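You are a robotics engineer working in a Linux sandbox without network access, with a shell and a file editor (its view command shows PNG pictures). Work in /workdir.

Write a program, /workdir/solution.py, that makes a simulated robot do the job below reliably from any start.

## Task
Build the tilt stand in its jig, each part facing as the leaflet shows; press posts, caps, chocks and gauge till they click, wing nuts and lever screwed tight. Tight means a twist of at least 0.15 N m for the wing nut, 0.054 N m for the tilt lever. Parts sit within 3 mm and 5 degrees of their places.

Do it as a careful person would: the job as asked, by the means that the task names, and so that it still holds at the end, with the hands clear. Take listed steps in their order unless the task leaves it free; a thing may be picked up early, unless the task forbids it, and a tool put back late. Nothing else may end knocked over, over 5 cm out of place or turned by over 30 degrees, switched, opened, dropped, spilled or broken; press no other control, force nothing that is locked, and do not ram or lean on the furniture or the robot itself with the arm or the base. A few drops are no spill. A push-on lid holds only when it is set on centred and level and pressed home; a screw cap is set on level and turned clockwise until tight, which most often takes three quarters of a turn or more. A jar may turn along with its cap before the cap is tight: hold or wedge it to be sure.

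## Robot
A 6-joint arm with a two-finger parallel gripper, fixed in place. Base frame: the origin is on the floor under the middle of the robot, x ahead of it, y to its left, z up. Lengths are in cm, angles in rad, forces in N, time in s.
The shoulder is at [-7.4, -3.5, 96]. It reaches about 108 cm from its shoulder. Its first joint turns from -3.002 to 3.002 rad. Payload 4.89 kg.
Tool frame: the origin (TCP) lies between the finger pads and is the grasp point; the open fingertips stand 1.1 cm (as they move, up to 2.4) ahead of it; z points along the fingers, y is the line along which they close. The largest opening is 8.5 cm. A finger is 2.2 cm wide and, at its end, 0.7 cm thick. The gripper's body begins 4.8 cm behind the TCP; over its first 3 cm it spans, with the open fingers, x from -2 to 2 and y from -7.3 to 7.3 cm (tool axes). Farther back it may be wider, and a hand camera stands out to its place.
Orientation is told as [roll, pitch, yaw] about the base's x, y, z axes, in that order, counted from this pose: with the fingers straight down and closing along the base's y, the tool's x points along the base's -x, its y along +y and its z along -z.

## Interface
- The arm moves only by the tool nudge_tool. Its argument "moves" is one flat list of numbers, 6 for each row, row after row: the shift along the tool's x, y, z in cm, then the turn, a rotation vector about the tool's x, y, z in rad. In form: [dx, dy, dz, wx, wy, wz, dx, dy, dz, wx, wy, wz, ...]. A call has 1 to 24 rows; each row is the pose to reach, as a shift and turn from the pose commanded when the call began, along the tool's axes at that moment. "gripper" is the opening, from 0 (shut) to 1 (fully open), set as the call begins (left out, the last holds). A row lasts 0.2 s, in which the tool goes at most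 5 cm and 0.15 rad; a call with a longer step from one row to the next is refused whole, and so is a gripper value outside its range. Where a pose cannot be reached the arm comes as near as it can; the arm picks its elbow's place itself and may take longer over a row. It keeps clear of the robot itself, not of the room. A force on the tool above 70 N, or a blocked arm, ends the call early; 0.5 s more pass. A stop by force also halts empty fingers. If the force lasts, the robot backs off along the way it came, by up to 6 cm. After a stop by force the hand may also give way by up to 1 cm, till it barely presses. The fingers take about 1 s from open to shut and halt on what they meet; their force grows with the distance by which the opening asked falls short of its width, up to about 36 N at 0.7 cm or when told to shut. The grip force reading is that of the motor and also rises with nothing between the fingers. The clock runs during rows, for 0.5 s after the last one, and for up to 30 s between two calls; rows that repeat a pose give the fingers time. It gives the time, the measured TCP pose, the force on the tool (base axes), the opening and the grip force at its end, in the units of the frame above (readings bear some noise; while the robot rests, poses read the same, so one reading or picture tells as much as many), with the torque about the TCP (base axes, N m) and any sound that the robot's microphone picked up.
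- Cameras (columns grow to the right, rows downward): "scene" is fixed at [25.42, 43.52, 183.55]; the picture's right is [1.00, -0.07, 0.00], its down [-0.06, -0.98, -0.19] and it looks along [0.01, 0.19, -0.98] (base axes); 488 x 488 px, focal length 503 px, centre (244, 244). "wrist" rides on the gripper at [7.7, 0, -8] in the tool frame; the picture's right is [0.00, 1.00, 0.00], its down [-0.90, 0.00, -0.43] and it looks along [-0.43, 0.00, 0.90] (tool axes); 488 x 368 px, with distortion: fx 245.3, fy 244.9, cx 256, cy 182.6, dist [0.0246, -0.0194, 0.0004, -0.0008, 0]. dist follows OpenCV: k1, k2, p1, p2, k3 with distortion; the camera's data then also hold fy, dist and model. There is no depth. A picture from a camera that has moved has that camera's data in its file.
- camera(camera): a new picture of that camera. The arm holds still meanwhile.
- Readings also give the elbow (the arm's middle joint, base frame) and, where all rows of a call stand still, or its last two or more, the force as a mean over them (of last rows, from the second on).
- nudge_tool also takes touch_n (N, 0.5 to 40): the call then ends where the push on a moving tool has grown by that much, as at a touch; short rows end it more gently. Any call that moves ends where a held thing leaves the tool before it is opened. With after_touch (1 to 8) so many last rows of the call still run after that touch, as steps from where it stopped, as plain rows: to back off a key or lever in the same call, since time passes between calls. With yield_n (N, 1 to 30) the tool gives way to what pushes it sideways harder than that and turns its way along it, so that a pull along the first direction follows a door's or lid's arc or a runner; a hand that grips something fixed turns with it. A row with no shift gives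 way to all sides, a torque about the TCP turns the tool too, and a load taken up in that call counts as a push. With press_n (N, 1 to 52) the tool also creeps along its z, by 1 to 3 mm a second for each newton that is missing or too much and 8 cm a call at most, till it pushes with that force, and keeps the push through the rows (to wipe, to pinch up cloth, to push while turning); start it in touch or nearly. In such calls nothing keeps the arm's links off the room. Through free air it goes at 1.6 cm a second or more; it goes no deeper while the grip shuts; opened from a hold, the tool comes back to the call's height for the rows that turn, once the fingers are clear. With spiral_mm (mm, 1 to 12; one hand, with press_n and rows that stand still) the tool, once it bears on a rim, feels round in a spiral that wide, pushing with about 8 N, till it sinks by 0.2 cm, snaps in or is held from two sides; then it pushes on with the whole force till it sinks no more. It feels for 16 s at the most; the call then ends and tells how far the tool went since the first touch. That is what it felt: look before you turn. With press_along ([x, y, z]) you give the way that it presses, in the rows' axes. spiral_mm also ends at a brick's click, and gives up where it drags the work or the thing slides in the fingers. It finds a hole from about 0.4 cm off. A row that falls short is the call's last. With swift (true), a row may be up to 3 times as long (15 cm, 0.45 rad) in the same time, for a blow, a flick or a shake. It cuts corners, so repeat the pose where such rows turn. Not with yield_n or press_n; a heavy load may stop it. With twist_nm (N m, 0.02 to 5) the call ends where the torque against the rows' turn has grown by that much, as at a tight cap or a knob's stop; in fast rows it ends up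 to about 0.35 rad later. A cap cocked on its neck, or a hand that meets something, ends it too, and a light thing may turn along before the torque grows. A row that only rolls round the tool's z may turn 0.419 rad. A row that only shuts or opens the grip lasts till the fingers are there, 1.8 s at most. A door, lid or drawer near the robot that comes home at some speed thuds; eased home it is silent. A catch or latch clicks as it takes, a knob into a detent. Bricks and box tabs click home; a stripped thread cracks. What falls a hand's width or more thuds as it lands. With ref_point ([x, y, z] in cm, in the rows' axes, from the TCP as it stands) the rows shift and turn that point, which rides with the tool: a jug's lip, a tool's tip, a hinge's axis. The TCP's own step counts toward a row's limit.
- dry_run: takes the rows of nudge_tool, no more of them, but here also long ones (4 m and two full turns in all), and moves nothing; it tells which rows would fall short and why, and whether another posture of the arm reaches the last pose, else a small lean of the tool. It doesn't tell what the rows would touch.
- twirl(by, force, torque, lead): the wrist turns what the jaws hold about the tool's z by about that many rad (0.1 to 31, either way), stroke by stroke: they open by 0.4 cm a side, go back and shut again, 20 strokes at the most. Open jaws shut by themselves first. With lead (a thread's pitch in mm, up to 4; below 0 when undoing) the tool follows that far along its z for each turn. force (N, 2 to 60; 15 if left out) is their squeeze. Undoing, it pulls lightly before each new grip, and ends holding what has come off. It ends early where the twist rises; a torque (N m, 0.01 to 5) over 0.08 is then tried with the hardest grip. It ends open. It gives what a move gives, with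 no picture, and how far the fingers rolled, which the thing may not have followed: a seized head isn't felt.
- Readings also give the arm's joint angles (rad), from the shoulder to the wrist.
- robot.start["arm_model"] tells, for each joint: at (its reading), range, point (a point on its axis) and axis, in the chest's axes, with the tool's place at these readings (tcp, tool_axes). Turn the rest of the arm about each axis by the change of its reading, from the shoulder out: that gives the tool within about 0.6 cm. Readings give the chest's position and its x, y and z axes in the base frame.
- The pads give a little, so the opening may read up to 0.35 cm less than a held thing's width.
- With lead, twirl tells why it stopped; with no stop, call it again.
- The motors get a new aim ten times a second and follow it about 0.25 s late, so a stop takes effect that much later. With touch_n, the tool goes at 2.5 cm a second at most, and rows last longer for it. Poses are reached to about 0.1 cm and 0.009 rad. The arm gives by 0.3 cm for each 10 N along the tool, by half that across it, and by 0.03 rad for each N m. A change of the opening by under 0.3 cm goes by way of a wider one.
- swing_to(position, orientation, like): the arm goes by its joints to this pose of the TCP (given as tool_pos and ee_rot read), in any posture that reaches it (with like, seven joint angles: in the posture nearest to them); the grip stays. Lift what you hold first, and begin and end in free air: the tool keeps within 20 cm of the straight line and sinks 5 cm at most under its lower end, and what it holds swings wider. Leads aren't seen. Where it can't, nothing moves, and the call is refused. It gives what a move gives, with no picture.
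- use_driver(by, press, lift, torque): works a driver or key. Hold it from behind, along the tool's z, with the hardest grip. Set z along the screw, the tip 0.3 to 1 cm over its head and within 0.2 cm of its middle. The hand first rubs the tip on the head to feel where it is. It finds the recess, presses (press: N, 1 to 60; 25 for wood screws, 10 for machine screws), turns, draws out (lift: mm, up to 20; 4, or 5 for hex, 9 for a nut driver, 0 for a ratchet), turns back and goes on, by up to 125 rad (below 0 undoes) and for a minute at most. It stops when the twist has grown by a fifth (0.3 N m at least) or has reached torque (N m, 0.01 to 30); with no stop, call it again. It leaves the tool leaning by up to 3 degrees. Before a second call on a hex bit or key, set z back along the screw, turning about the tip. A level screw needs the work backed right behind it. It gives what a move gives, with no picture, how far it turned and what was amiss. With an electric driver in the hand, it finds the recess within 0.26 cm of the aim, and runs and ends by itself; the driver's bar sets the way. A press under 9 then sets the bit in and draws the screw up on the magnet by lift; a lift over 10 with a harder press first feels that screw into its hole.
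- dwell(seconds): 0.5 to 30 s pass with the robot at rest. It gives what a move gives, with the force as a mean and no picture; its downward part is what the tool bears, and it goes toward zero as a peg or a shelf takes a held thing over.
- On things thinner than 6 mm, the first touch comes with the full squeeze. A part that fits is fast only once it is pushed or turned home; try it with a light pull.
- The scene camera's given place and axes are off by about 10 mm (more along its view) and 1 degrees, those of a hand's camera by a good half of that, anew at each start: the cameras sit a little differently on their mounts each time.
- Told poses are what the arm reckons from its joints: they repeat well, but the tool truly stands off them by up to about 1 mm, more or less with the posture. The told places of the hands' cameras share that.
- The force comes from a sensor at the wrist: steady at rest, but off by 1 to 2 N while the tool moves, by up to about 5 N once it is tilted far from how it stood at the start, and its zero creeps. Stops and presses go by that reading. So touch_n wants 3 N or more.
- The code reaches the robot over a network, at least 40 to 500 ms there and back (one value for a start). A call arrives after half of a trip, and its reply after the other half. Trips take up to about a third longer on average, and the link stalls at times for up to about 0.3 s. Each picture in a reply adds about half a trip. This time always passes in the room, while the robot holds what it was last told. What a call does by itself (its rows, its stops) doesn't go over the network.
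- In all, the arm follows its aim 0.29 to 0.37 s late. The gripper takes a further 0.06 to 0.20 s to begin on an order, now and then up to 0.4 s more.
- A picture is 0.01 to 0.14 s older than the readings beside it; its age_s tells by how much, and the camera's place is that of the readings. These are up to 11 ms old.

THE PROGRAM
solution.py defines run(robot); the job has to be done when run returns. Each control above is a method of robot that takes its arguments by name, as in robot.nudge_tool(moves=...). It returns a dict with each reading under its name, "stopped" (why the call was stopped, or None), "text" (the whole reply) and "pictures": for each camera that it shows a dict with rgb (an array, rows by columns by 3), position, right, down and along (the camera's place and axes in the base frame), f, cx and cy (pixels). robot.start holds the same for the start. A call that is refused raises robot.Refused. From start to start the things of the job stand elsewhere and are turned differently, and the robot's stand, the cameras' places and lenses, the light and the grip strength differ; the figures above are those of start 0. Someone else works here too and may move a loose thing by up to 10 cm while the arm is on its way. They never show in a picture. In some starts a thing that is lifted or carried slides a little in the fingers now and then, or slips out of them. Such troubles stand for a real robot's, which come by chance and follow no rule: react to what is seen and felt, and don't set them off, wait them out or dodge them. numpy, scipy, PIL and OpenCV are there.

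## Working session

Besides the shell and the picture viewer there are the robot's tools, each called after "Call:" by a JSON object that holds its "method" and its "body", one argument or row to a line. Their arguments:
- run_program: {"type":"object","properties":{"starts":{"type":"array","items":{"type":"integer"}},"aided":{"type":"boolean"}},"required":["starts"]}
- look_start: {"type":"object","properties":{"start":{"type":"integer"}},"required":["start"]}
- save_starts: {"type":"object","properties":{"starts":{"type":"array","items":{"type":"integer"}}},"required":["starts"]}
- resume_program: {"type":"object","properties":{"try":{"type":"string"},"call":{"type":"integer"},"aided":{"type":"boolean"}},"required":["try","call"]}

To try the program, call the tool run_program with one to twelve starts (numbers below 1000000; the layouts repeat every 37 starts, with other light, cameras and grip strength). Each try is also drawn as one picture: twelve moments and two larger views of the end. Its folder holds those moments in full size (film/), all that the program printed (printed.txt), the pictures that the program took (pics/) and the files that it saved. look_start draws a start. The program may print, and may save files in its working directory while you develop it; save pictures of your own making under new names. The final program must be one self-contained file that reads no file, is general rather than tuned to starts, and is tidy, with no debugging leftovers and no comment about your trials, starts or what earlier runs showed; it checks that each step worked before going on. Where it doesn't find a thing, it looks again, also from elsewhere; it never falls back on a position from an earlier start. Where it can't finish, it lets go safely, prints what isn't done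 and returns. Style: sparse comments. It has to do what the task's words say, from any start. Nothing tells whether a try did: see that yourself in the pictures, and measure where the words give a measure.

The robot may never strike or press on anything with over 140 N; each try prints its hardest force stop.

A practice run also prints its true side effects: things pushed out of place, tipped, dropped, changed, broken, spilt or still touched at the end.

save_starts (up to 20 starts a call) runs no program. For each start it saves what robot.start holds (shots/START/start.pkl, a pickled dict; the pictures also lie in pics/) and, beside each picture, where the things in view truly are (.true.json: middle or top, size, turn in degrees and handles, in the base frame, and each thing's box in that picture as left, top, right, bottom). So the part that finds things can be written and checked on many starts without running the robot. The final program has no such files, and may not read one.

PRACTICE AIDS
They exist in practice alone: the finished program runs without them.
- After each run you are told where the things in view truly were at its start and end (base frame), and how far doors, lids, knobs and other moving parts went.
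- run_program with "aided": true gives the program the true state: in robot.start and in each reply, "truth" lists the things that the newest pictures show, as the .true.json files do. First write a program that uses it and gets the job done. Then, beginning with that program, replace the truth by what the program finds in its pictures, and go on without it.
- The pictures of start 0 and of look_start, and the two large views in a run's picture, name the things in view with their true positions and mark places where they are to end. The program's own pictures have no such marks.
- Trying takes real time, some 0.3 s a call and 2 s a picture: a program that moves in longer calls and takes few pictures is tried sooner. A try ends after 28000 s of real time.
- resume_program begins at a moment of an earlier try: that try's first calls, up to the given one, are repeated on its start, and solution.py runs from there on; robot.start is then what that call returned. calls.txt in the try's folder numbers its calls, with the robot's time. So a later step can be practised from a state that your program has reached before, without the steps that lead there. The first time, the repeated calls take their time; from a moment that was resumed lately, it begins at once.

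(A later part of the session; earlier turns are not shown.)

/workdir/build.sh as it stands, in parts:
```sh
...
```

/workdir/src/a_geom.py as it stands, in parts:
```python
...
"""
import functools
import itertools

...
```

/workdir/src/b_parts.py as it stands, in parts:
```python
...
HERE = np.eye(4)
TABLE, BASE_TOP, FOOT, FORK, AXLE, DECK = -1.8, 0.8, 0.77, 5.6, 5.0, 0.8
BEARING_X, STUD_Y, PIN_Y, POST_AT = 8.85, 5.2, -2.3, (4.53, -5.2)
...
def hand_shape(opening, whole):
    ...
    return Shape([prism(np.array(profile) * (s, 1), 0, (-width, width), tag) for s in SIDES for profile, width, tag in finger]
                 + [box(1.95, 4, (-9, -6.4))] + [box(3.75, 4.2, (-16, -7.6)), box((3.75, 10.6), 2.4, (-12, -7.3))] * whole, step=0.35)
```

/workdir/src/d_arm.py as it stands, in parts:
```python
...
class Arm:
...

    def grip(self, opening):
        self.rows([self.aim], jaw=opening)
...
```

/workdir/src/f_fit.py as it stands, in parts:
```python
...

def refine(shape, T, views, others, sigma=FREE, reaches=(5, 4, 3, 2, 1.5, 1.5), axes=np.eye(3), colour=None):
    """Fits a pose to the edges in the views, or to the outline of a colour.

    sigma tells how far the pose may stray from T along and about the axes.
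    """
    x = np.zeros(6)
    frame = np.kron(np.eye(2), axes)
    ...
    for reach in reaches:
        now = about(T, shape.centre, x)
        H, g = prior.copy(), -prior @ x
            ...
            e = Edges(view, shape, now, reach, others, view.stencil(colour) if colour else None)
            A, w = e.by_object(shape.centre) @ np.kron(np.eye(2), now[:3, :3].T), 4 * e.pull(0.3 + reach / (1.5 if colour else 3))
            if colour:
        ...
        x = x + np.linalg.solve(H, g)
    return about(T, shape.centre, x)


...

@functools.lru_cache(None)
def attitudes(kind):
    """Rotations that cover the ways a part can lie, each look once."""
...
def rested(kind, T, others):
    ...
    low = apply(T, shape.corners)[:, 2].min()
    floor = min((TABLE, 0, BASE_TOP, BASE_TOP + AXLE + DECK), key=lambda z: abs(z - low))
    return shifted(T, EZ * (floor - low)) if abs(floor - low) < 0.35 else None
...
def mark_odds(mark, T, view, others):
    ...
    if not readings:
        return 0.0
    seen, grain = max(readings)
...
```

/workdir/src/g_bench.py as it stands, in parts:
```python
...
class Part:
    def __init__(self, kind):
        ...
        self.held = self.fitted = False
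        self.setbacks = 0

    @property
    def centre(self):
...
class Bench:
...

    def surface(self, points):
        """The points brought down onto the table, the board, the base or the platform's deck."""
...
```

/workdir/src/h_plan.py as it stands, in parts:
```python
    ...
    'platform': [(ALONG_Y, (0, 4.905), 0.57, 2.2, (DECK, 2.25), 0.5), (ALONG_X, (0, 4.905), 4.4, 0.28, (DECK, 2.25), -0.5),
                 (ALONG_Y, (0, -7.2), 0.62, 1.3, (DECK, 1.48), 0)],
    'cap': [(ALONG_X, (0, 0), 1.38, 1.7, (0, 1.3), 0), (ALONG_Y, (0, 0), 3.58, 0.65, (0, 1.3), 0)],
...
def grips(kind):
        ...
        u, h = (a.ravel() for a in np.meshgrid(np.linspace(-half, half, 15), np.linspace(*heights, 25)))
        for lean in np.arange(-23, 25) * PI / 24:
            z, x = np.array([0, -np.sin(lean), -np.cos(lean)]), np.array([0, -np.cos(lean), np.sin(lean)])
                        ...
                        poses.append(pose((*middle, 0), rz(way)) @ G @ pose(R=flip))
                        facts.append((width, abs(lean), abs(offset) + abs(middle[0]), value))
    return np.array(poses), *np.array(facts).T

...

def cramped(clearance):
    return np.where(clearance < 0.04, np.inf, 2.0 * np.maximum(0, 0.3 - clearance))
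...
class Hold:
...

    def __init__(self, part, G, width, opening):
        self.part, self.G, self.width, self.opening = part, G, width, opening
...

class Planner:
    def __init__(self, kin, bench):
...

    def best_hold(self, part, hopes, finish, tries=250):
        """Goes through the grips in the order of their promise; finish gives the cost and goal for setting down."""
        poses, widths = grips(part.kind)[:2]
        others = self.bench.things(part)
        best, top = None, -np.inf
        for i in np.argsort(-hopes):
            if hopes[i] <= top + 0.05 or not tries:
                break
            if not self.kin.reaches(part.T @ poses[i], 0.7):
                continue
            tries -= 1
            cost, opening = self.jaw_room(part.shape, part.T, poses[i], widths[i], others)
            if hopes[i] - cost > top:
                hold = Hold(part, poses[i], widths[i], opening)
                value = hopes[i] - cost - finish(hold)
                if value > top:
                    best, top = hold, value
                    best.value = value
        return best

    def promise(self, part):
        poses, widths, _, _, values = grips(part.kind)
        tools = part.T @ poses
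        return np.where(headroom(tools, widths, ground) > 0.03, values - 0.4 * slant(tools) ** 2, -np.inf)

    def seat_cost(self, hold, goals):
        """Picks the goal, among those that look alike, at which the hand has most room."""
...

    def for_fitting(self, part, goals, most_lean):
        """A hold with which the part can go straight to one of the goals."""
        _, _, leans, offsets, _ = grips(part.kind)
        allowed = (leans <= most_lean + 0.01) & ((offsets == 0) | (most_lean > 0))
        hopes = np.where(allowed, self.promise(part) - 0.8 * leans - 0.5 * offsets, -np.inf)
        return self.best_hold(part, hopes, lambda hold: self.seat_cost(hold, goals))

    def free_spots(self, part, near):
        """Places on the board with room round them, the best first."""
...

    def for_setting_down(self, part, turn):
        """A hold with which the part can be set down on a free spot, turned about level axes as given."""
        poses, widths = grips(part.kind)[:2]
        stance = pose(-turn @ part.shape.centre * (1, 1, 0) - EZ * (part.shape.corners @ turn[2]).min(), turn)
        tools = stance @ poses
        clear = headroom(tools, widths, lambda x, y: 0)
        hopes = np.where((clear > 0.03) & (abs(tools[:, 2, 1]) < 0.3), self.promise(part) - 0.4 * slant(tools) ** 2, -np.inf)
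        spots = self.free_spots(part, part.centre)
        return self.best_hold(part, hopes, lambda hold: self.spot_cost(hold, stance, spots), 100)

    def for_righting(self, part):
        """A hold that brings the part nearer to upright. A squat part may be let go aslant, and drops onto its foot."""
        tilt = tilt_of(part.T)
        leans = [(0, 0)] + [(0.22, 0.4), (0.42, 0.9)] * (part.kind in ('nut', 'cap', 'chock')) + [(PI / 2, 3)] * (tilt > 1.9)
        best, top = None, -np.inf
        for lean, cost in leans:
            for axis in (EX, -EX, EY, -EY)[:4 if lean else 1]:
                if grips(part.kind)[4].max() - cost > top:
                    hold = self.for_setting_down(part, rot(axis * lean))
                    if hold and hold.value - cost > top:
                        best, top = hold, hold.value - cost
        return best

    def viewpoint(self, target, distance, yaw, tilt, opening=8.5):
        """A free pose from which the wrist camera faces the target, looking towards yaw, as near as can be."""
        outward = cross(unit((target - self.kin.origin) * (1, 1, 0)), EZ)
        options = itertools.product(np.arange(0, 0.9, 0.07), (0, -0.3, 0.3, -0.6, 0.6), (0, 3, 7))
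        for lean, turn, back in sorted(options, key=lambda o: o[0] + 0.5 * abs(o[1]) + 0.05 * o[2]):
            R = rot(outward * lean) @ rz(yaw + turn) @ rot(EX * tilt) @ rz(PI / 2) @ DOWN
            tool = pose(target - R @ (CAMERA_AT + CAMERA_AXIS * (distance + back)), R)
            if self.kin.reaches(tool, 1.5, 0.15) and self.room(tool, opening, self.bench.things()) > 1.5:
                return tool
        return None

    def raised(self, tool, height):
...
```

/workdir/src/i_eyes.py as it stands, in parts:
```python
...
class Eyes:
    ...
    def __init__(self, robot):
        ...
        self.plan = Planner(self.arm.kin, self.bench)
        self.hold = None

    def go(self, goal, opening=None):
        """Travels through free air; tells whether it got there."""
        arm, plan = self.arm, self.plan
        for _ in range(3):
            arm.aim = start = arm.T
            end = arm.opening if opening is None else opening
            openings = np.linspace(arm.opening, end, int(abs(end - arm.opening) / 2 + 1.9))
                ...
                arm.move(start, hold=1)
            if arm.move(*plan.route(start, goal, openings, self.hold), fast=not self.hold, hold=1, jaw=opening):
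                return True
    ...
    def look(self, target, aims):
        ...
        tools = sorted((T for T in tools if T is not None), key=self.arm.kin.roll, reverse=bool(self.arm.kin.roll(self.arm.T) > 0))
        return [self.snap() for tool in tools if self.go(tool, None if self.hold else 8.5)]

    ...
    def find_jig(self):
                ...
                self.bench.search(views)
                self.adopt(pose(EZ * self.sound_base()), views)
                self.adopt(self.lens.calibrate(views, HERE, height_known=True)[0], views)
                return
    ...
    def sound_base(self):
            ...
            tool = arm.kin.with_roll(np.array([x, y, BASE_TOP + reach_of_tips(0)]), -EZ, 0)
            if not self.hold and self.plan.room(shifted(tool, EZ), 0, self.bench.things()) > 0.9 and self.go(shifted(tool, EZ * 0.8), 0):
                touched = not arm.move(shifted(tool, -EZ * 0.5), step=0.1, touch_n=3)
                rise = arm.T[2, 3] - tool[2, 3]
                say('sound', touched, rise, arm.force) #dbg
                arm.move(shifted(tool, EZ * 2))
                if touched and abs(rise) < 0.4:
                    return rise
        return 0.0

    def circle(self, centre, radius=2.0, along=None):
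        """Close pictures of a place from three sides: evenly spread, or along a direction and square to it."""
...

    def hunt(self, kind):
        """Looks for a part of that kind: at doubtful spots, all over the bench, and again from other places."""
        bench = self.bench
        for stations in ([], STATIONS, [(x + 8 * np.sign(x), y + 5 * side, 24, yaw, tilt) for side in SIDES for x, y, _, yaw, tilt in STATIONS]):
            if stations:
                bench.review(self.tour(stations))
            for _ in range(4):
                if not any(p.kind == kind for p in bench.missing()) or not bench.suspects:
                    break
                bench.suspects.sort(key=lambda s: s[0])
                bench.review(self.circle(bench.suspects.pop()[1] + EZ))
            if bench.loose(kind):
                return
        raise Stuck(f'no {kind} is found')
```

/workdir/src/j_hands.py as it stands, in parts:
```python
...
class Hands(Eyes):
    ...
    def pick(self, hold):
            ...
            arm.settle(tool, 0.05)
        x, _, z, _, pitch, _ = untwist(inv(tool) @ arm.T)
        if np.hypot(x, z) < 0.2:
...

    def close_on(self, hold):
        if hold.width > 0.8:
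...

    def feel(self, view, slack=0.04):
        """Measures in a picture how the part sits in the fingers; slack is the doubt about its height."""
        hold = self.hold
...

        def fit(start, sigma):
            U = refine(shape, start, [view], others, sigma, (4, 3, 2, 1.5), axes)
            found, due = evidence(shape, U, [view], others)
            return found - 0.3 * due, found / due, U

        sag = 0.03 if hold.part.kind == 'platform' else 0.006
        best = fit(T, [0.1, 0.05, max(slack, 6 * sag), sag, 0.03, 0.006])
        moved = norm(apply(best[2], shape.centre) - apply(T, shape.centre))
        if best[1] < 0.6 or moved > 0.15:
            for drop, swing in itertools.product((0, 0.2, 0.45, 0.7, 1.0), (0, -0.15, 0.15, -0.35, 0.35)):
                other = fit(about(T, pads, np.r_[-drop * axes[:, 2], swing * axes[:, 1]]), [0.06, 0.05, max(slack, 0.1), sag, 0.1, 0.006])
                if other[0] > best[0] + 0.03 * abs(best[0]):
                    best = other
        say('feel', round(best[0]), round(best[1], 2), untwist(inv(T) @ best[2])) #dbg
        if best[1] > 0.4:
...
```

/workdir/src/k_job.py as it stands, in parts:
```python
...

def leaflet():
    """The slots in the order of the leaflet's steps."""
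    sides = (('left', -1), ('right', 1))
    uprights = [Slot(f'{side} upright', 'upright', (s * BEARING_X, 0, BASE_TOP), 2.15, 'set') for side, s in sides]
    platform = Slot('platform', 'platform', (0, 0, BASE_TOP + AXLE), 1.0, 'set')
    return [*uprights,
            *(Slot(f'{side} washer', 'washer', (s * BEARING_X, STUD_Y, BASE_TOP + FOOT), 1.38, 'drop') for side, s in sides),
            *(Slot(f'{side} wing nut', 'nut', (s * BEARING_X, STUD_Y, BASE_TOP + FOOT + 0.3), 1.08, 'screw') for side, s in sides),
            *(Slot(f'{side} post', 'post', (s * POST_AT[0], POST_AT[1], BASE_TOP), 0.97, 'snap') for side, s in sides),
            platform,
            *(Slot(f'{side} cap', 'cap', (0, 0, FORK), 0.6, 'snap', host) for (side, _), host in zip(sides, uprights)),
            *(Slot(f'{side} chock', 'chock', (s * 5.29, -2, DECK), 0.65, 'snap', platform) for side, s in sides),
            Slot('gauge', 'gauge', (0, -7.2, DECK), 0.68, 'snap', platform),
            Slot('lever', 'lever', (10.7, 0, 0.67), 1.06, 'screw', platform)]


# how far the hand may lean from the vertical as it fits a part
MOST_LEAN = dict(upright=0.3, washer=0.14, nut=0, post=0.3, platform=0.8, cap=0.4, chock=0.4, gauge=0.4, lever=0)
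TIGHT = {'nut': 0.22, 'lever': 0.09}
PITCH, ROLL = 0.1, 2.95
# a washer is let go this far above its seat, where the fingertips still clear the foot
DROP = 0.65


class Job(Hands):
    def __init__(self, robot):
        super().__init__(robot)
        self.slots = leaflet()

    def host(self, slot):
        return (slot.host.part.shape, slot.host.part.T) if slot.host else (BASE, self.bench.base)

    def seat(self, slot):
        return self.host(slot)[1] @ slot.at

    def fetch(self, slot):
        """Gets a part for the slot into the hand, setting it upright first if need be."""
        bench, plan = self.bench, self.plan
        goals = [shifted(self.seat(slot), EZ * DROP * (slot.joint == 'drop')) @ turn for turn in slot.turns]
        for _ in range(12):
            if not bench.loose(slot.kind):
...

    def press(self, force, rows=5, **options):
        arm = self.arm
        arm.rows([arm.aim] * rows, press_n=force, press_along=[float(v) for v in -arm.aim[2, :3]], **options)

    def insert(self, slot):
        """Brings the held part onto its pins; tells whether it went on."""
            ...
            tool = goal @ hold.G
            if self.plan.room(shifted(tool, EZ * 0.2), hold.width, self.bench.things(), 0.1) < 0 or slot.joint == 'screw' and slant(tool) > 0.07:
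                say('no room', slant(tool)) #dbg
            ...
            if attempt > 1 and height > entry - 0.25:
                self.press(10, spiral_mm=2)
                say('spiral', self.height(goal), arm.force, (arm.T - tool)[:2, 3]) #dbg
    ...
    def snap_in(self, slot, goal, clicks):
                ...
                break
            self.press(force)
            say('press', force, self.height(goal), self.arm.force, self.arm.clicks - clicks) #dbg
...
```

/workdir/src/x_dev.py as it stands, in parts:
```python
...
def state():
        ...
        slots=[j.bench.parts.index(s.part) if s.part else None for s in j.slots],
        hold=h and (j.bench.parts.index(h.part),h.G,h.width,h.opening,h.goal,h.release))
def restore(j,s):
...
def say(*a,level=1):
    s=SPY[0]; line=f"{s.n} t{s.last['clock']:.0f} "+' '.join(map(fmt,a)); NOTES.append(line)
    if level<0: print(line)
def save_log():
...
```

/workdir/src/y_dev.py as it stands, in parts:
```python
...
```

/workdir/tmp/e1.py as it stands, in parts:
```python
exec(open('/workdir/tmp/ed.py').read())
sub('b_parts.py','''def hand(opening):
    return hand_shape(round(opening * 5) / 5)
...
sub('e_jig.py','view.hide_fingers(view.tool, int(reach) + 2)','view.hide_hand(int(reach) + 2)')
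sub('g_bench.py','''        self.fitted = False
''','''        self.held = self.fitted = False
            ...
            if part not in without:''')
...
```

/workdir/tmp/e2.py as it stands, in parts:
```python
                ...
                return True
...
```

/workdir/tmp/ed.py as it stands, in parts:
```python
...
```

```bash
cd /workdir && cat > tmp/e.py <<'E'
exec(open('/workdir/tmp/ed.py').read())
sub('a_geom.py','import functools\n','import collections\nimport functools\n')
# seats
sub('b_parts.py','TABLE, BASE_TOP, FOOT, FORK, AXLE, DECK = -1.8, 0.8, 0.77, 5.6, 5.0, 0.8','TABLE, BASE_TOP, SOLE, FOOT, FORK, AXLE, DECK = -1.8, 0.8, 0.9, 0.77, 5.6, 5.96, 0.8')
sub('b_parts.py',"[box(3.75, 4.2, (-16, -7.6)), box((3.75, 10.6), 2.4, (-12, -7.3))] * whole","[box(3.75, 4.2, (-9.5, -7.6)), box(4.8, 4.8, (-16, -9.5)), box((3.75, 10.6), 2.4, (-12, -7.3))] * whole")
sub('f_fit.py','BASE_TOP + AXLE + DECK','AXLE + DECK')
# pivot for refine
sub('f_fit.py','axes=np.eye(3), colour=None):','axes=np.eye(3), colour=None, pivot=None):')
sub('f_fit.py','sigma tells how far the pose may stray from T along and about the axes.\n    """\n    x = np.zeros(6)','sigma tells how far the pose may stray from T along the axes, and about them at the pivot.\n    """\n    x, pivot = np.zeros(6), shape.centre if pivot is None else pivot')
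sub('f_fit.py','now = about(T, shape.centre, x)','now = about(T, pivot, x)')
sub('f_fit.py','e.by_object(shape.centre) @ np.kron','e.by_object(pivot) @ np.kron')
sub('f_fit.py','    return about(T, shape.centre, x)\n','    return about(T, pivot, x)\n')
sub('g_bench.py','        self.setbacks = 0\n','        self.setbacks = 0\n        self.failed_grips = []\n')

# planner
sub('h_plan.py',"(ALONG_Y, (0, -7.2), 0.62, 1.3, (DECK, 1.48), 0)],","(ALONG_Y, (0, -7.2), 0.8, 1.3, (DECK, 1.48), 0.3)],")
between('h_plan.py','@functools.lru_cache(None)\ndef grips','        u, h =','''Grips = collections.namedtuple('Grips', 'pose width lean offset value shallow main')


@functools.lru_cache(None)
def grips(kind):
    """The ways to hold a part: tool poses in its frame and the facts about each."""
    poses, facts = [], []
    for row, (ways, middle, width, half, heights, worth) in enumerate(GRIPS[kind]):
''')
sub('h_plan.py',"facts.append((width, abs(lean), abs(offset) + abs(middle[0]), value))\n    return np.array(poses), *np.array(facts).T",
"facts.append((width, abs(lean), abs(offset) + abs(middle[0]), value, heights[1] - heights[0] < 0.7 and row % 2 == 0 and kind != 'nut', row == 0))\n    return Grips(np.array(poses), *np.array(facts).T)")
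sub('h_plan.py',"heights[1] - heights[0] < 0.7 and row % 2 == 0 and kind != 'nut'","shallow")
sub('h_plan.py',"        for lean in np.arange(-23, 25)","        shallow = kind in ('washer', 'platform') and np.ptp(heights) < 0.7\n        for lean in np.arange(-23, 25)")
sub('h_plan.py','''def cramped(''','''def awkward(tools):
    return 0.4 * slant(tools) ** 2 + 1.5 * np.maximum(0, slant(tools) - 0.95)


def cramped(''')
between('h_plan.py','    def __init__(self, part, G, width, opening):','class Planner','''    def __init__(self, part, G, width, opening, shallow=False):
        self.part, self.G, self.width, self.opening, self.shallow = part, G, width, opening, shallow
        self.goal, self.release, self.value = None, opening, 0.0


''')
between('h_plan.py','    def best_hold(','    def seat_cost(','''    def best_hold(self, part, hopes, finish, tries=250):
        """Goes through the grips in the order of their promise; finish gives the cost and goal for setting down."""
        g, others = grips(part.kind), self.bench.things(part)
        best, top = None, -np.inf
        for i in np.argsort(-hopes):
            if hopes[i] <= top + 0.05 or not tries:
                break
            if not self.kin.reaches(part.T @ g.pose[i], 0.7):
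                continue
            tries -= 1
            cost, opening = self.jaw_room(part.shape, part.T, g.pose[i], g.width[i], others)
            if hopes[i] - cost > top:
                hold = Hold(part, g.pose[i], g.width[i], opening, g.shallow[i])
                hold.value = hopes[i] - cost - finish(hold)
                if hold.value > top:
                    best, top = hold, hold.value
        return best

    def promise(self, part):
        g = grips(part.kind)
        tools = part.T @ g.pose
        failed = sum((np.linalg.norm(tools[:, :3, 3] - T[:3, 3], axis=1) < 0.6) & (abs(tools[:, :3, 1] @ T[:3, 1]) > 0.97)
                     & (tools[:, :3, 2] @ T[:3, 2] > 0.97) for T in part.failed_grips)
        return np.where(headroom(tools, g.width, ground) > 0.03, g.value - awkward(tools) - 0.7 * failed, -np.inf)

''')
between('h_plan.py','    def for_fitting(','    def free_spots(','''    def for_fitting(self, part, goals, most_lean):
        """A hold with which the part can go straight to one of the goals; with no lean, one that can screw it on."""
        g = grips(part.kind)
        allowed = (g.lean <= most_lean + 0.01) & ((g.offset == 0) & (g.main > 0) | (most_lean > 0))
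        hopes = np.where(allowed, self.promise(part) - (0.8 + 2 * g.shallow) * g.lean - 0.5 * g.offset, -np.inf)
        return self.best_hold(part, hopes, lambda hold: self.seat_cost(hold, goals))

''')
between('h_plan.py','    def for_setting_down(','    def viewpoint(','''    def for_setting_down(self, part, turn):
        """A hold with which the part can be set down on a free spot, turned about level axes as given."""
        g = grips(part.kind)
        stance = pose(-turn @ part.shape.centre * (1, 1, 0) - EZ * (part.shape.corners @ turn[2]).min(), turn)
        tools = stance @ g.pose
        clear = headroom(tools, g.width, lambda x, y: 0)
        hopes = np.where((clear > 0.03) & (abs(tools[:, 2, 1]) < 0.3), self.promise(part) - awkward(tools), -np.inf)
        spots = self.free_spots(part, part.centre)
        return self.best_hold(part, hopes, lambda hold: self.spot_cost(hold, stance, spots), 100)

    def for_righting(self, part):
        """A hold that brings the part to a free spot, nearer to upright if that can be done.

        A squat part may be let go aslant, and drops onto its foot.
        """
        tilt = tilt_of(part.T)
        leans = [(0.22, 0.4), (0.42, 0.9)] * (part.kind in ('nut', 'cap', 'chock')) + [(PI / 2, 3)] * (tilt > 1.9)
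        stances = [(np.eye(3), 0)] + [(rot(axis * lean), cost) for lean, cost in leans for axis in (EX, -EX, EY, -EY)]
        if tilt > 0.2:
            stances.append((part.T[:3, :3], 3.5 if self.at_ease(part) else 2))
        best = None
        for turn, cost in stances:
            if best is None or grips(part.kind).value.max() - cost > best.value:
                hold = self.for_setting_down(part, turn)
                if hold and (best is None or hold.value - cost > best.value):
                    best, hold.value = hold, hold.value - cost
        return best

    def at_ease(self, part):
        """Whether the part lies about as well as it would on a free spot."""
        return (norm((part.centre - self.kin.origin)[:2]) < 82 and abs(part.centre[2]) < part.shape.radius and part.centre[2] > 0
                and gap(part.shape, part.T, self.bench.things(part)[3:] + [(RIM, HERE)]) > 2)

''')
sub('h_plan.py'," and abs(part.centre[2]) < part.shape.radius and part.centre[2] > 0"," and ground(*part.centre[:2]) == 0")

# arm
sub('d_arm.py','''    def grip(self, opening):''','''    def press(self, force, rows=5, **options):
        self.rows([self.aim] * rows, press_n=force, press_along=[float(v) for v in -self.aim[2, :3]], **options)

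    def grip(self, opening):''')
between('k_job.py','    def press(self, force','    def insert(','')
sub('k_job.py','self.press(10, spiral_mm=2)','arm.press(10, spiral_mm=2)')
sub('k_job.py','            self.press(force)','            self.arm.press(force)')

# eyes
sub('i_eyes.py',"fast=not self.hold, hold=1, jaw=opening):","step=step, fast=not self.hold, hold=1, jaw=opening):")
sub('i_eyes.py',"        arm, plan = self.arm, self.plan\n        for _ in range(3):\n","        arm, plan = self.arm, self.plan\n        step = 1.5 if self.hold and self.hold.part.kind == 'platform' else 4.0\n        for _ in range(3):\n")
between('i_eyes.py',"                touched = not arm.move","        return 0.0",'''                arm.move(shifted(tool, -EZ * 0.5), step=0.1, touch_n=3)
                say('sound', arm.T[2, 3] - tool[2, 3], arm.force) #dbg
                arm.press(5, 4)
                rise = arm.T[2, 3] - tool[2, 3]
                say('sound', rise, arm.force) #dbg
                arm.move(shifted(tool, EZ * 2))
                if abs(rise) < 0.4:
                    return rise
''')
between('i_eyes.py',"    def circle(","    def hunt(",'''    def circle(self, centre, radius=2.0, along=None, phase=0.0):
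        """Close pictures of a place from three sides: evenly spread, or along a direction and square to it."""
        outward = centre - self.arm.kin.origin
        x, y, _ = outward if along is None else along * np.sign(along @ outward)
        spread, tilt = (2.1, 0.05) if along is None else (PI / 2, 0.22)
        return self.look(centre, [(16.5 + radius, np.arctan2(y, x) - PI / 2 + phase + turn, tilt) for turn in (-spread, 0, spread)])

    def inspect(self, part):
        """Measures a loose part from close by, from more sides if in doubt; tells whether it is there."""
        kind, shape, others = part.kind, part.shape, self.bench.things(part)
        longest = [axis for axis in part.T[:3, np.argsort(shape.lo - shape.hi)].T if abs(axis[2]) < 0.8][0]
        along = longest if kind in ('cap', 'gauge') or kind == 'post' and abs(part.T[2, 2]) < 0.8 else None
        views = self.circle(part.centre, shape.radius, along, 0.3 * np.sin(2.0 * part.setbacks))
        for again in (False, True):
            views += self.circle(part.centre, shape.radius, phase=0.8) if again else []
            best = polish(kind, refine(shape, part.T, views, others, reaches=(5, 3)), views, others)
            if best[1] < 0.72 and len(views) > 1:
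                best = max(best, locate(kind, part.centre, views, others), key=lambda r: r[0])
            there = best[1] > 0.52 and best[0] > 15
            part.T, lead = facing(kind, best[2], views, others) if there else (None, 0)
            say('inspect', kind, round(best[0]), round(best[1], 2), lead, *((part.centre, tilt_of(part.T)) if there else ())) #dbg
            if not there or lead > 2.5 and best[1] > 0.6:
                break
        if there and kind in ROUND:
            part.T = laid_true(kind, part.T)
        self.bench.review(views, part)
        return there

''')

# hands
between('j_hands.py',"        x, _, z, _, pitch, _ = untwist(inv(tool) @ arm.T)","    def close_on(",'''        if np.hypot(*untwist(inv(tool) @ arm.T)[[0, 2]]) < 0.2:
            if hold.shallow and gap(fingers(hold.width), shifted(tool, -EZ * 0.35), self.bench.things()) < 0:
                arm.grip(hold.width + 0.6)
                arm.move(shifted(tool, -EZ * 0.5), step=0.08, touch_n=3)
                arm.press(3, 2)
            x, _, z, _, pitch, _ = untwist(inv(tool) @ arm.T)
            self.close_on(hold)
            say('grip', part.kind, hold.width, arm.opening, x, z, arm.force) #dbg
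            if max(0.2, hold.width - 0.4) < arm.opening < hold.width + 0.2:
                hold.G = hold.G @ twist([x, 0, z, 0, pitch, 0])
                self.hold, part.held = hold, True
                if self.lift(2.5) or not self.holding():
                    return self.still_held()
                self.hold, part.held = None, False
            arm.grip(hold.opening)
        say('pick failed', untwist(inv(tool) @ arm.T), arm.force, level=0) #dbg
        part.failed_grips.append(tool)
        self.withdraw(part)
        return False

''')
between('j_hands.py',"        def fit(start, sigma):","        say('feel'",'''        def fit(start, sigma):
            U = refine(shape, start, [view], others, sigma, (4, 3, 2, 1.5), axes, pivot=pads)
            found, due = evidence(shape, U, [view], others)
            return found - 0.3 * due, found / due, U

        sag = 0.03 if hold.part.kind == 'platform' else 0.006
        best = fit(T, [0.1, 0.05, 0.04, sag, 0.03, 0.006])
        moved = norm(apply(best[2], shape.centre) - apply(T, shape.centre))
        if best[1] < 0.6 or moved > 0.15:
            for drop, swing in itertools.product((0, 0.2, 0.45, 0.7, 1.0), (0, -0.15, 0.15, -0.35, 0.35)):
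                other = fit(about(T, pads, np.r_[-drop * axes[:, 2], swing * axes[:, 1]]), [0.06, 0.05, 0.1, sag, 0.1, 0.006])
                if other[0] > best[0] + 0.03 * abs(best[0]):
                    best = other
''')
sub('j_hands.py','''    def feel(self, view, slack=0.04):
        """Measures in a picture how the part sits in the fingers; slack is the doubt about its height."""''','''    def feel(self, view):
        """Measures in a picture how the part sits in the fingers."""''')
E
python3 tmp/e.py && sed -i "s/h.G,h.width,h.opening,h.goal,h.release))/h.G,h.width,h.opening,h.goal,h.release))/" src/x_dev.py && grep -n "inspect lever" runs/014_start0/notes.txt | head -3; grep -n -A6 "inspect lever" runs/014_start18/notes.txt | cut -c1-170 | head -40
```

```text
115:354 t523 inspect lever 99 0.74 9 [37.36 -1.44 -0.916] 1.481
116:360 t532 inspect lever 104 0.76 9 [37.345 -1.432 -0.906] 1.481
117:366 t539 inspect lever 103 0.75 9 [37.37 -1.435 -0.928] 1.481
119:364 t542 inspect lever 108 0.77 9 [37.45 -7.137 -0.828] 1.465
120-364 t542 plan False 0.78 1.48 2.98 value -4.703 slant 0.581 1.178 G [2.099 1.212 3.854] to [-18 -8 0] 0
121-366 t545 last look [-0.003 -0.002 -0.023 0.002 0.001 0] 84 100
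122-370 t551 grip lever 0.78 0.8 -0.011 0.001 [-0.64 -0.73 0.57]
123-374 t560 feel 47 0.82 [-0.044 -0.044 0.095 -0.009 0.005 -0.001]
124-376 t564    > stopped in row 9: the force on the tool changed by as much as was asked; the commanded pose now lies on the row's line, as far along as the tool got
125-376 t564 set down 0.054 [-0.1 -2.9 4.2]
126:384 t575 inspect lever 113 0.88 9 [-17.896 -8.047 3.389] 0
127-384 t575 plan True 2.22 3.42 3.42 value -0.054 slant 0 0.004 G [0 0 6.892] to [10.799 0.011 6.648] 0.004
128-386 t578 last look [-0.025 0.005 0.016 -0.002 0 0.001] 66 76
129-394 t589 grip lever 2.22 2.24 0.037 0.063 [0.24 -1 3.01]
130-398 t598 feel 63 0.92 [-0.103 0.008 -0.013 -0.017 0.003 -0]
131-398 t598 host [-0.076 0.118 -0.015 0 0 0] 132 161
132-403 t606    > stopped in row 11: the force on the tool changed by as much as was asked; the commanded pose now lies on the row's line, as far along as the tool got
```

```bash
cd /workdir && cat > tmp/e.py <<'E'
exec(open('/workdir/tmp/ed.py').read())
between('k_job.py','def leaflet():',None,'''def leaflet():
    """The slots in the order of the leaflet's steps."""
    sides = (('left', -1), ('right', 1))
    uprights = [Slot(f'{side} upright', 'upright', (s * BEARING_X, 0, SOLE), 2.04, 'set') for side, s in sides]
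    platform = Slot('platform', 'platform', (0, 0, AXLE), 1.1, 'set')
    return [*uprights,
            *(Slot(f'{side} washer', 'washer', (s * BEARING_X, STUD_Y, SOLE + FOOT), 1.28, 'drop') for side, s in sides),
            *(Slot(f'{side} wing nut', 'nut', (s * BEARING_X, STUD_Y, SOLE + FOOT + 0.3), 0.98, 'screw') for side, s in sides),
            *(Slot(f'{side} post', 'post', (s * POST_AT[0], POST_AT[1], BASE_TOP), 0.97, 'snap') for side, s in sides),
            platform,
            *(Slot(f'{side} cap', 'cap', (0, 0, FORK), 0.6, 'snap', host) for (side, _), host in zip(sides, uprights)),
            *(Slot(f'{side} chock', 'chock', (s * 5.29, -2, DECK), 0.65, 'snap', platform) for side, s in sides),
            Slot('gauge', 'gauge', (0, -7.2, DECK), 0.68, 'snap', platform),
            Slot('lever', 'lever', (10.7, 0, 0.62), 1.1, 'screw', platform)]


# how far the hand may lean from the vertical as it fits a part
MOST_LEAN = dict(upright=0.3, washer=0.14, nut=0, post=0.3, platform=0.8, cap=0.4, chock=0.4, gauge=0.4, lever=0)
# the twist that the task asks for, and the one aimed at, in N m
TIGHT = {'nut': (0.15, 0.4), 'lever': (0.054, 0.15)}
PITCH, ROLL = 0.1, 2.95
# a washer is let go this far above its seat, where the fingertips still clear the foot
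DROP = 0.55


class Shifted(Exception):
    """The stand is not where it was."""


class Job(Hands):
    def __init__(self, robot):
        super().__init__(robot)
        self.slots = leaflet()

    def host(self, slot):
        return (slot.host.part.shape, slot.host.part.T) if slot.host else (BASE, self.bench.base)

    def seat(self, slot):
        return self.host(slot)[1] @ slot.at

    def make_room(self, slot):
        """Clears parts of other kinds off the base and the platform."""
        for part in self.bench.loose():
            while part.kind != slot.kind and part.setbacks < 3 and self.bench.in_the_way(part) and self.inspect(part):
                part.setbacks += 1
                hold = self.plan.for_righting(part)
                if hold and self.pick(hold):
                    self.set_down()

    def choose_hold(self, part, slot):
        """The best hold on the part, and whether it goes straight to the slot or to a free spot first."""
        goals = [shifted(self.seat(slot), EZ * DROP * (slot.joint == 'drop')) @ turn for turn in slot.turns]
        direct = self.plan.for_fitting(part, goals, MOST_LEAN[slot.kind])
        if direct and (direct.value > -1.2 - part.moves or part.kind in ('washer', 'platform')):
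            return direct, True
        detour = self.plan.for_righting(part)
        if direct and (detour is None or direct.value > detour.value - 0.8):
            return direct, True
        return detour, False

    def fetch(self, slot):
        """Gets a part for the slot into the hand, setting it upright first if need be."""
        bench, seat = self.bench, self.seat(slot)[:3, 3]
        for attempt in range(12):
            if attempt == 0 or not bench.loose(slot.kind):
                self.hunt(slot.kind)
            part = min(bench.loose(slot.kind), key=lambda p: tilt_of(p.T) + p.setbacks + 0.01 * norm(p.centre - seat) - 10 * bench.in_the_way(p))
            if not self.inspect(part):
                continue
            hold, direct = self.choose_hold(part, slot)
            if hold: say('plan', direct, hold.width, hold.opening, hold.release, 'value', hold.value, 'slant', slant(part.T @ hold.G), slant(hold.goal @ hold.G), 'G', hold.G[:3, 3], 'to', hold.goal[:3, 3], tilt_of(hold.goal)) #dbg
            if hold is None:
                say('NO PLAN', part.kind, part.centre, level=0) #dbg
                part.setbacks += 1
            elif not self.pick(hold):
                part.setbacks += 1
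            elif direct:
                return part
            else:
                part.moves += 1
                self.set_down()
        raise Stuck(f'no hold on a {slot.kind}')

    def line_up(self, slot):
        """The pose at which the held part is home, from one picture of it and its host."""
        view, (shape, T) = self.snap(), self.host(slot)
        self.feel(view)
        others = [thing for thing in self.bench.things() if thing[0] is not shape or thing[1] is not T]
        seen = refine(shape, T, [view], others, [0.1, 0.1, 0.03, 0.001, 0.001, 0.005], (4, 3, 2, 1.5))
        found, due = evidence(shape, seen, [view], others)
        say('host', untwist(inv(T) @ seen), round(found), round(due)) #dbg
        if due > 60 and found < 0.35 * due:
            raise Shifted
        return seen @ inv(T) @ self.hold.goal

    def height(self, goal):
        return (self.arm.T @ inv(self.hold.G) - goal)[2, 3]

    def insert(self, slot):
        """Brings the held part onto its pins; tells whether it went on."""
        arm, hold = self.arm, self.hold
        entry = slot.entry - DROP * (slot.joint == 'drop')
        if slot.joint == 'screw':
            hold.goal = hold.goal @ pose(R=rz(arm.kin.roll(hold.goal @ hold.G) + ROLL))
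        if not self.carry(shifted(hold.goal @ hold.G, EZ * (entry + 1.0))):
            return False
        for attempt in range(4):
            goal, clicks = self.line_up(slot), arm.clicks
            tool = goal @ hold.G
            if self.plan.room(shifted(tool, EZ * 0.2), hold.width, self.bench.things(), 0.1) < 0 or slot.joint == 'screw' and slant(tool) > 0.07:
                say('no room', slant(tool), level=0) #dbg
                return False
            arm.settle(shifted(tool, EZ * (entry + 0.3)))
            arm.move(shifted(arm.aim, -EZ * (entry + 0.3 + 0.4 * (slot.joint != 'drop'))), step=0.12, touch_n=4)
            say('down', attempt, self.height(goal), entry, arm.force, (arm.T - tool)[:2, 3]) #dbg
            if not self.still_held():
                return False
            if attempt > 1 and self.height(goal) > entry - 0.25:
                arm.press(10, spiral_mm=2)
                say('spiral', self.height(goal), arm.force, (arm.T - tool)[:2, 3]) #dbg
            if slot.joint == 'snap':
                home = self.snap_in(slot, goal, clicks)
            elif slot.joint == 'screw':
                home = self.height(goal) < entry - 0.2 and self.screw_on(slot, goal)
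            else:
                home = self.height(goal) < 0.25
            if home:
                return True
            # if it stands on the pins higher than it should, it hangs that much lower in the fingers
            hold.G = shifted(hold.G, EZ * max(0, self.height(goal) - entry))
            self.lift(entry + 0.6 - self.height(goal))
            if not self.still_held():
                return False
        return False

    def snap_in(self, slot, goal, clicks):
        arm = self.arm
        for force in (12, 20, 28):
            if arm.clicks > clicks or force > 20 and self.height(goal) > slot.entry - 0.15:
                break
            arm.press(force)
            say('press', force, self.height(goal), arm.force, arm.clicks - clicks) #dbg
        return arm.clicks > clicks or self.holding() and self.height(goal) < 0.15 and self.feel(self.snap()) and self.height(goal) < 0.15

    def turned(self, start, angle, step=0.3, feed=0.0):
        return [start @ pose(EZ * feed * a / (2 * PI), rz(a)) for a in np.linspace(0, angle, int(np.ceil(abs(angle) / step)) + 1)[1:]]

    def regrip(self, back):
        """Opens, turns the hand back and shuts it again; gives the torque that is read with nothing held."""
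        arm = self.arm
        lift, opening = (1.2, 2.4) if self.hold.part.kind == 'nut' else (0, self.hold.width + 0.8)
        up = arm.aim @ pose(-EZ * lift)
        rolls = self.turned(up, -back, 0.41)
        arm.rows([arm.aim, up] + rolls + [rolls[-1] @ pose(EZ * lift)] * 2, jaw=opening)
        idle = arm.torque[2]
        arm.grip(0)
        return idle

    def screw_on(self, slot, goal):
        """Starts the thread under a light push, runs the part down stroke by stroke and tightens it in small steps."""
        arm, kin = self.arm, self.arm.kin
        least, aim = TIGHT[slot.kind]
        if not arm.rows(self.turned(arm.aim, ROLL - kin.roll(arm.aim)), press_n=4, twist_nm=0.2):
            say('cocked', arm.torque, level=0) #dbg
            arm.rows(self.turned(arm.aim, -ROLL - kin.roll(arm.aim)))
            return False
        say('started', self.height(goal), arm.force, arm.torque) #dbg
        idle = []
        for stroke in range(14):
            if kin.roll(arm.aim) > ROLL - 0.3:
                idle.append(self.regrip(2 * ROLL))
            if not self.still_held():
                return False
            free = arm.rows(self.turned(arm.aim, ROLL - kin.roll(arm.aim), feed=PITCH * (self.height(goal) > -0.25)), twist_nm=0.75 * least + 0.005)
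            say('stroke', stroke, arm.stopped, kin.roll(arm.T), self.height(goal), arm.opening, arm.force, arm.torque) #dbg
            twists = []
            while not free:
                if kin.roll(arm.aim) > ROLL - 0.1:
                    idle.append(self.regrip(PI))
                rolls = self.turned(arm.aim, 0.08, 0.03)
                arm.rows(rolls + rolls[-1:])
                twists.append(arm.torque[2] - np.mean(idle))
                if twists[-1] > aim or len(twists) > 15 and sorted(twists)[-3] > 1.4 * least:
                    say('tight', np.array(twists), np.array(idle)) #dbg
                    return True
                free = len(twists) > 6 and max(twists[-6:]) < 0.7 * least or len(twists) > 24
            if twists: say('not tight', np.array(twists), np.array(idle), level=0) #dbg
            if stroke == 8 and self.feel(self.snap()) and self.height(goal) > slot.entry - 0.5:
                return False
        self.let_go()
        raise Stuck(f'the {slot.name} does not come tight')

    def sits(self, slot, part):
        """Looks whether the part sits in its place, if need be from several sides."""
        part.T = T = pose(self.seat(slot)[:3, 3], rz(yaw_of(part.T)))
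        others, views = self.bench.things(part), [self.snap()]
        for least in (0.55, 0.47):
            views += self.circle(part.centre, part.shape.radius) if least < 0.5 else []
            seen = refine(part.shape, T, views, others, [0.08, 0.08, 0.1, 0.005, 0.005, 0.02])
            found, due = evidence(part.shape, seen, views, others)
            say('SITS', slot.name, untwist(inv(T) @ seen), round(found), round(due)) #dbg
            if found > least * due and due > 20 and norm((seen - T)[:3, 3]) < 0.28:
                part.T = seen
                return True
        say('DOES NOT SIT', slot.name, level=0) #dbg
        return False

    def fit(self, slot):
        for _ in range(6):
            self.make_room(slot)
            part = self.fetch(slot)
            try:
                home = self.insert(slot)
            except Shifted:
                say('SHIFTED', level=0) #dbg
                self.put_back()
                self.find_jig()
                continue
            if home:
                self.let_go()
                # what has clicked or come tight is fast, and pulling at it would lift the stand
                if self.sits(slot, part) or slot.joint in ('snap', 'screw'):
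                    slot.part, part.fitted = part, True
                    return
            elif self.hold:
                say('PUT BACK', slot.name, level=0) #dbg
                self.put_back()
            part.setbacks += 1
        raise Stuck(f'the {slot.name} does not go on')

    def audit(self):
        """The names of the parts that pictures from all round do not show in their places."""
        views, amiss = self.circle(EZ * 5, 10), []
        for slot in self.slots:
            part, others = slot.part, self.bench.things(slot.part)
            found, due = evidence(part.shape, refine(part.shape, part.T, views, others, FREE / 12, (3, 2, 1.5)), views, others)
            say('audit', slot.name, round(found), round(due)) #dbg
            amiss += [slot.name] * bool(due > 30 and found < 0.3 * due)
        return amiss

    def clear_off(self):
        try:
            if self.hold:
                self.put_back()
        except Stuck:
            self.arm.move(shifted(self.arm.T, -EZ * self.arm.T[2, 3]), step=0.3, touch_n=3)
            self.let_go()
        self.arm.move(self.plan.raised(self.arm.T, 28))

    def run(self):
        try:
            self.find_jig()
            for slot in self.slots:
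                self.fit(slot)
            amiss = self.audit()
            print('Not seen in place at the end: ' + ', '.join(amiss) if amiss else 'The tilt stand is built.')
        except (Stuck, self.arm.robot.Refused) as reason:
            print(f'Stopped: {reason}. Not done:', ', '.join(slot.name for slot in self.slots if slot.part is None))
        self.clear_off()


def run(robot):
    Job(robot).run()
''')
sub('g_bench.py','        self.setbacks = 0\n','        self.setbacks = self.moves = 0\n')
sub('g_bench.py','    def surface(self, points):','''    def in_the_way(self, part):
        """Whether the part lies on the base or on the platform."""
        return part.T is not None and part.kind != 'platform' and BASE_TOP <= self.surface(part.centre)[2] < part.centre[2]

    def surface(self, points):''')
sub('i_eyes.py','        self.hold = None\n\n    def go','        self.hold = self.board_height = None\n\n    def go')
sub('i_eyes.py',"                self.adopt(pose(EZ * self.sound_base()), views)\n","""                self.board_height = self.board_height or self.arm.frame[2, 3] + self.sound_base()
                self.adopt(pose(EZ * (self.board_height - self.arm.frame[2, 3])), views)
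""")
sub('i_eyes.py',"if not self.hold and self.plan.room(","if self.plan.room(")
sub('i_eyes.py',"if self.go(tool, None if self.hold else 8.5)]","if self.go(tool, 8.5)]")
between('i_eyes.py','    def hunt(',None,'''    def hunt(self, kind):
        """Looks for the missing parts of a kind: at doubtful spots, all over the bench, and again from other places."""
        bench = self.bench

        def lacking():
            return any(p.kind == kind for p in bench.missing())

        for stations in ([], STATIONS, [(x + 8 * np.sign(x), y + 5 * side, 24, yaw, tilt) for side in SIDES for x, y, _, yaw, tilt in STATIONS]):
            if lacking(): say('HUNT', kind, len(stations), len(bench.suspects), level=0) #dbg
            if stations and lacking():
                bench.review(self.tour(stations))
            for _ in range(4):
                if lacking() and bench.suspects:
                    bench.suspects.sort(key=lambda s: s[0])
                    bench.review(self.circle(bench.suspects.pop()[1] + EZ))
        if not bench.loose(kind):
            raise Stuck(f'no {kind} is found')
''')
sub('x_dev.py',"    if level<0: print(line)","    if level<=0: print(line[:90])")
E
python3 tmp/e.py && cat > tmp/t.py <<'E'
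exec(open('/workdir/tmp/dev.py').read())
for run,n,kind in (('014_start0',360,'lever'),('014_start18',364,'lever'),('014_start33',306,'gauge'),('014_start14',151,'platform')):
    L=log(run); j=at_call(L,n); p=j.bench.loose(kind)[0]
    sl=next(s for s in j.slots if s.kind==kind)
    if kind!='platform': j.slots[8].part=j.bench.parts[0]
    t=time.time(); h,d=j.choose_hold(p,sl)
    print(run,p.centre,p.T[:3,2],d,h and (h.width,h.opening,round(h.value,2),slant(p.T@h.G),slant(h.goal@h.G),h.G[:3,3],h.goal[:3,3],tilt_of(h.goal),h.shallow),round(time.time()-t,1))
E
python3 tmp/t.py
```

```text
014_start0 [37.36  -1.44  -0.916] [0.913 0.397 0.09 ] False (np.float64(2.22), np.float64(3.42), np.float64(-2.61), np.float64(0.22071552963652105), np.float64(0.22071552963652105), array([ 1.888, -0.   ,  5.351]), array([-16.763,   1.141,   0.647]), 1.480980491057951, np.float64(0.0)) 2.2
014_start18 [37.492 -7.044 -0.792] [ 0.99  -0.087  0.108] False (np.float64(2.22), np.float64(3.42), np.float64(-2.87), np.float64(0.39074113525012), np.float64(0.39074113525012), array([ 2.   , -0.   ,  5.478]), array([-18.294, -11.357,   0.641]), 1.4625340722649507, np.float64(0.0)) 1.0
014_start33 [-37.886 -11.152  -0.811] [0.756 0.655 0.009] False (np.float64(3.78), np.float64(4.9799999999999995), np.float64(-0.89), np.float64(0.7767139948048958), np.float64(0.7853981633974483), array([0.   , 1.809, 2.693]), array([-30.,   2.,   0.]), 0.0, np.float64(0.0)) 1.0
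014_start14 [21.318  8.889  2.272] [0.002 0.    1.   ] True (np.float64(0.8), np.float64(3.0), np.float64(-1.08), np.float64(0.1284613055637853), np.float64(0.13089969389957493), array([-0.317, -7.2  ,  3.546]), array([0.  , 0.  , 5.96]), 0.0, np.float64(1.0)) 1.2
```

```bash
cd /workdir && ./build.sh && rm -rf runs/00* runs/011* runs/013* && df -h /workdir | tail -1
```

```text
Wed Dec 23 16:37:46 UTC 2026
/dev/vda        252G  2.8G   79G   4% /
```

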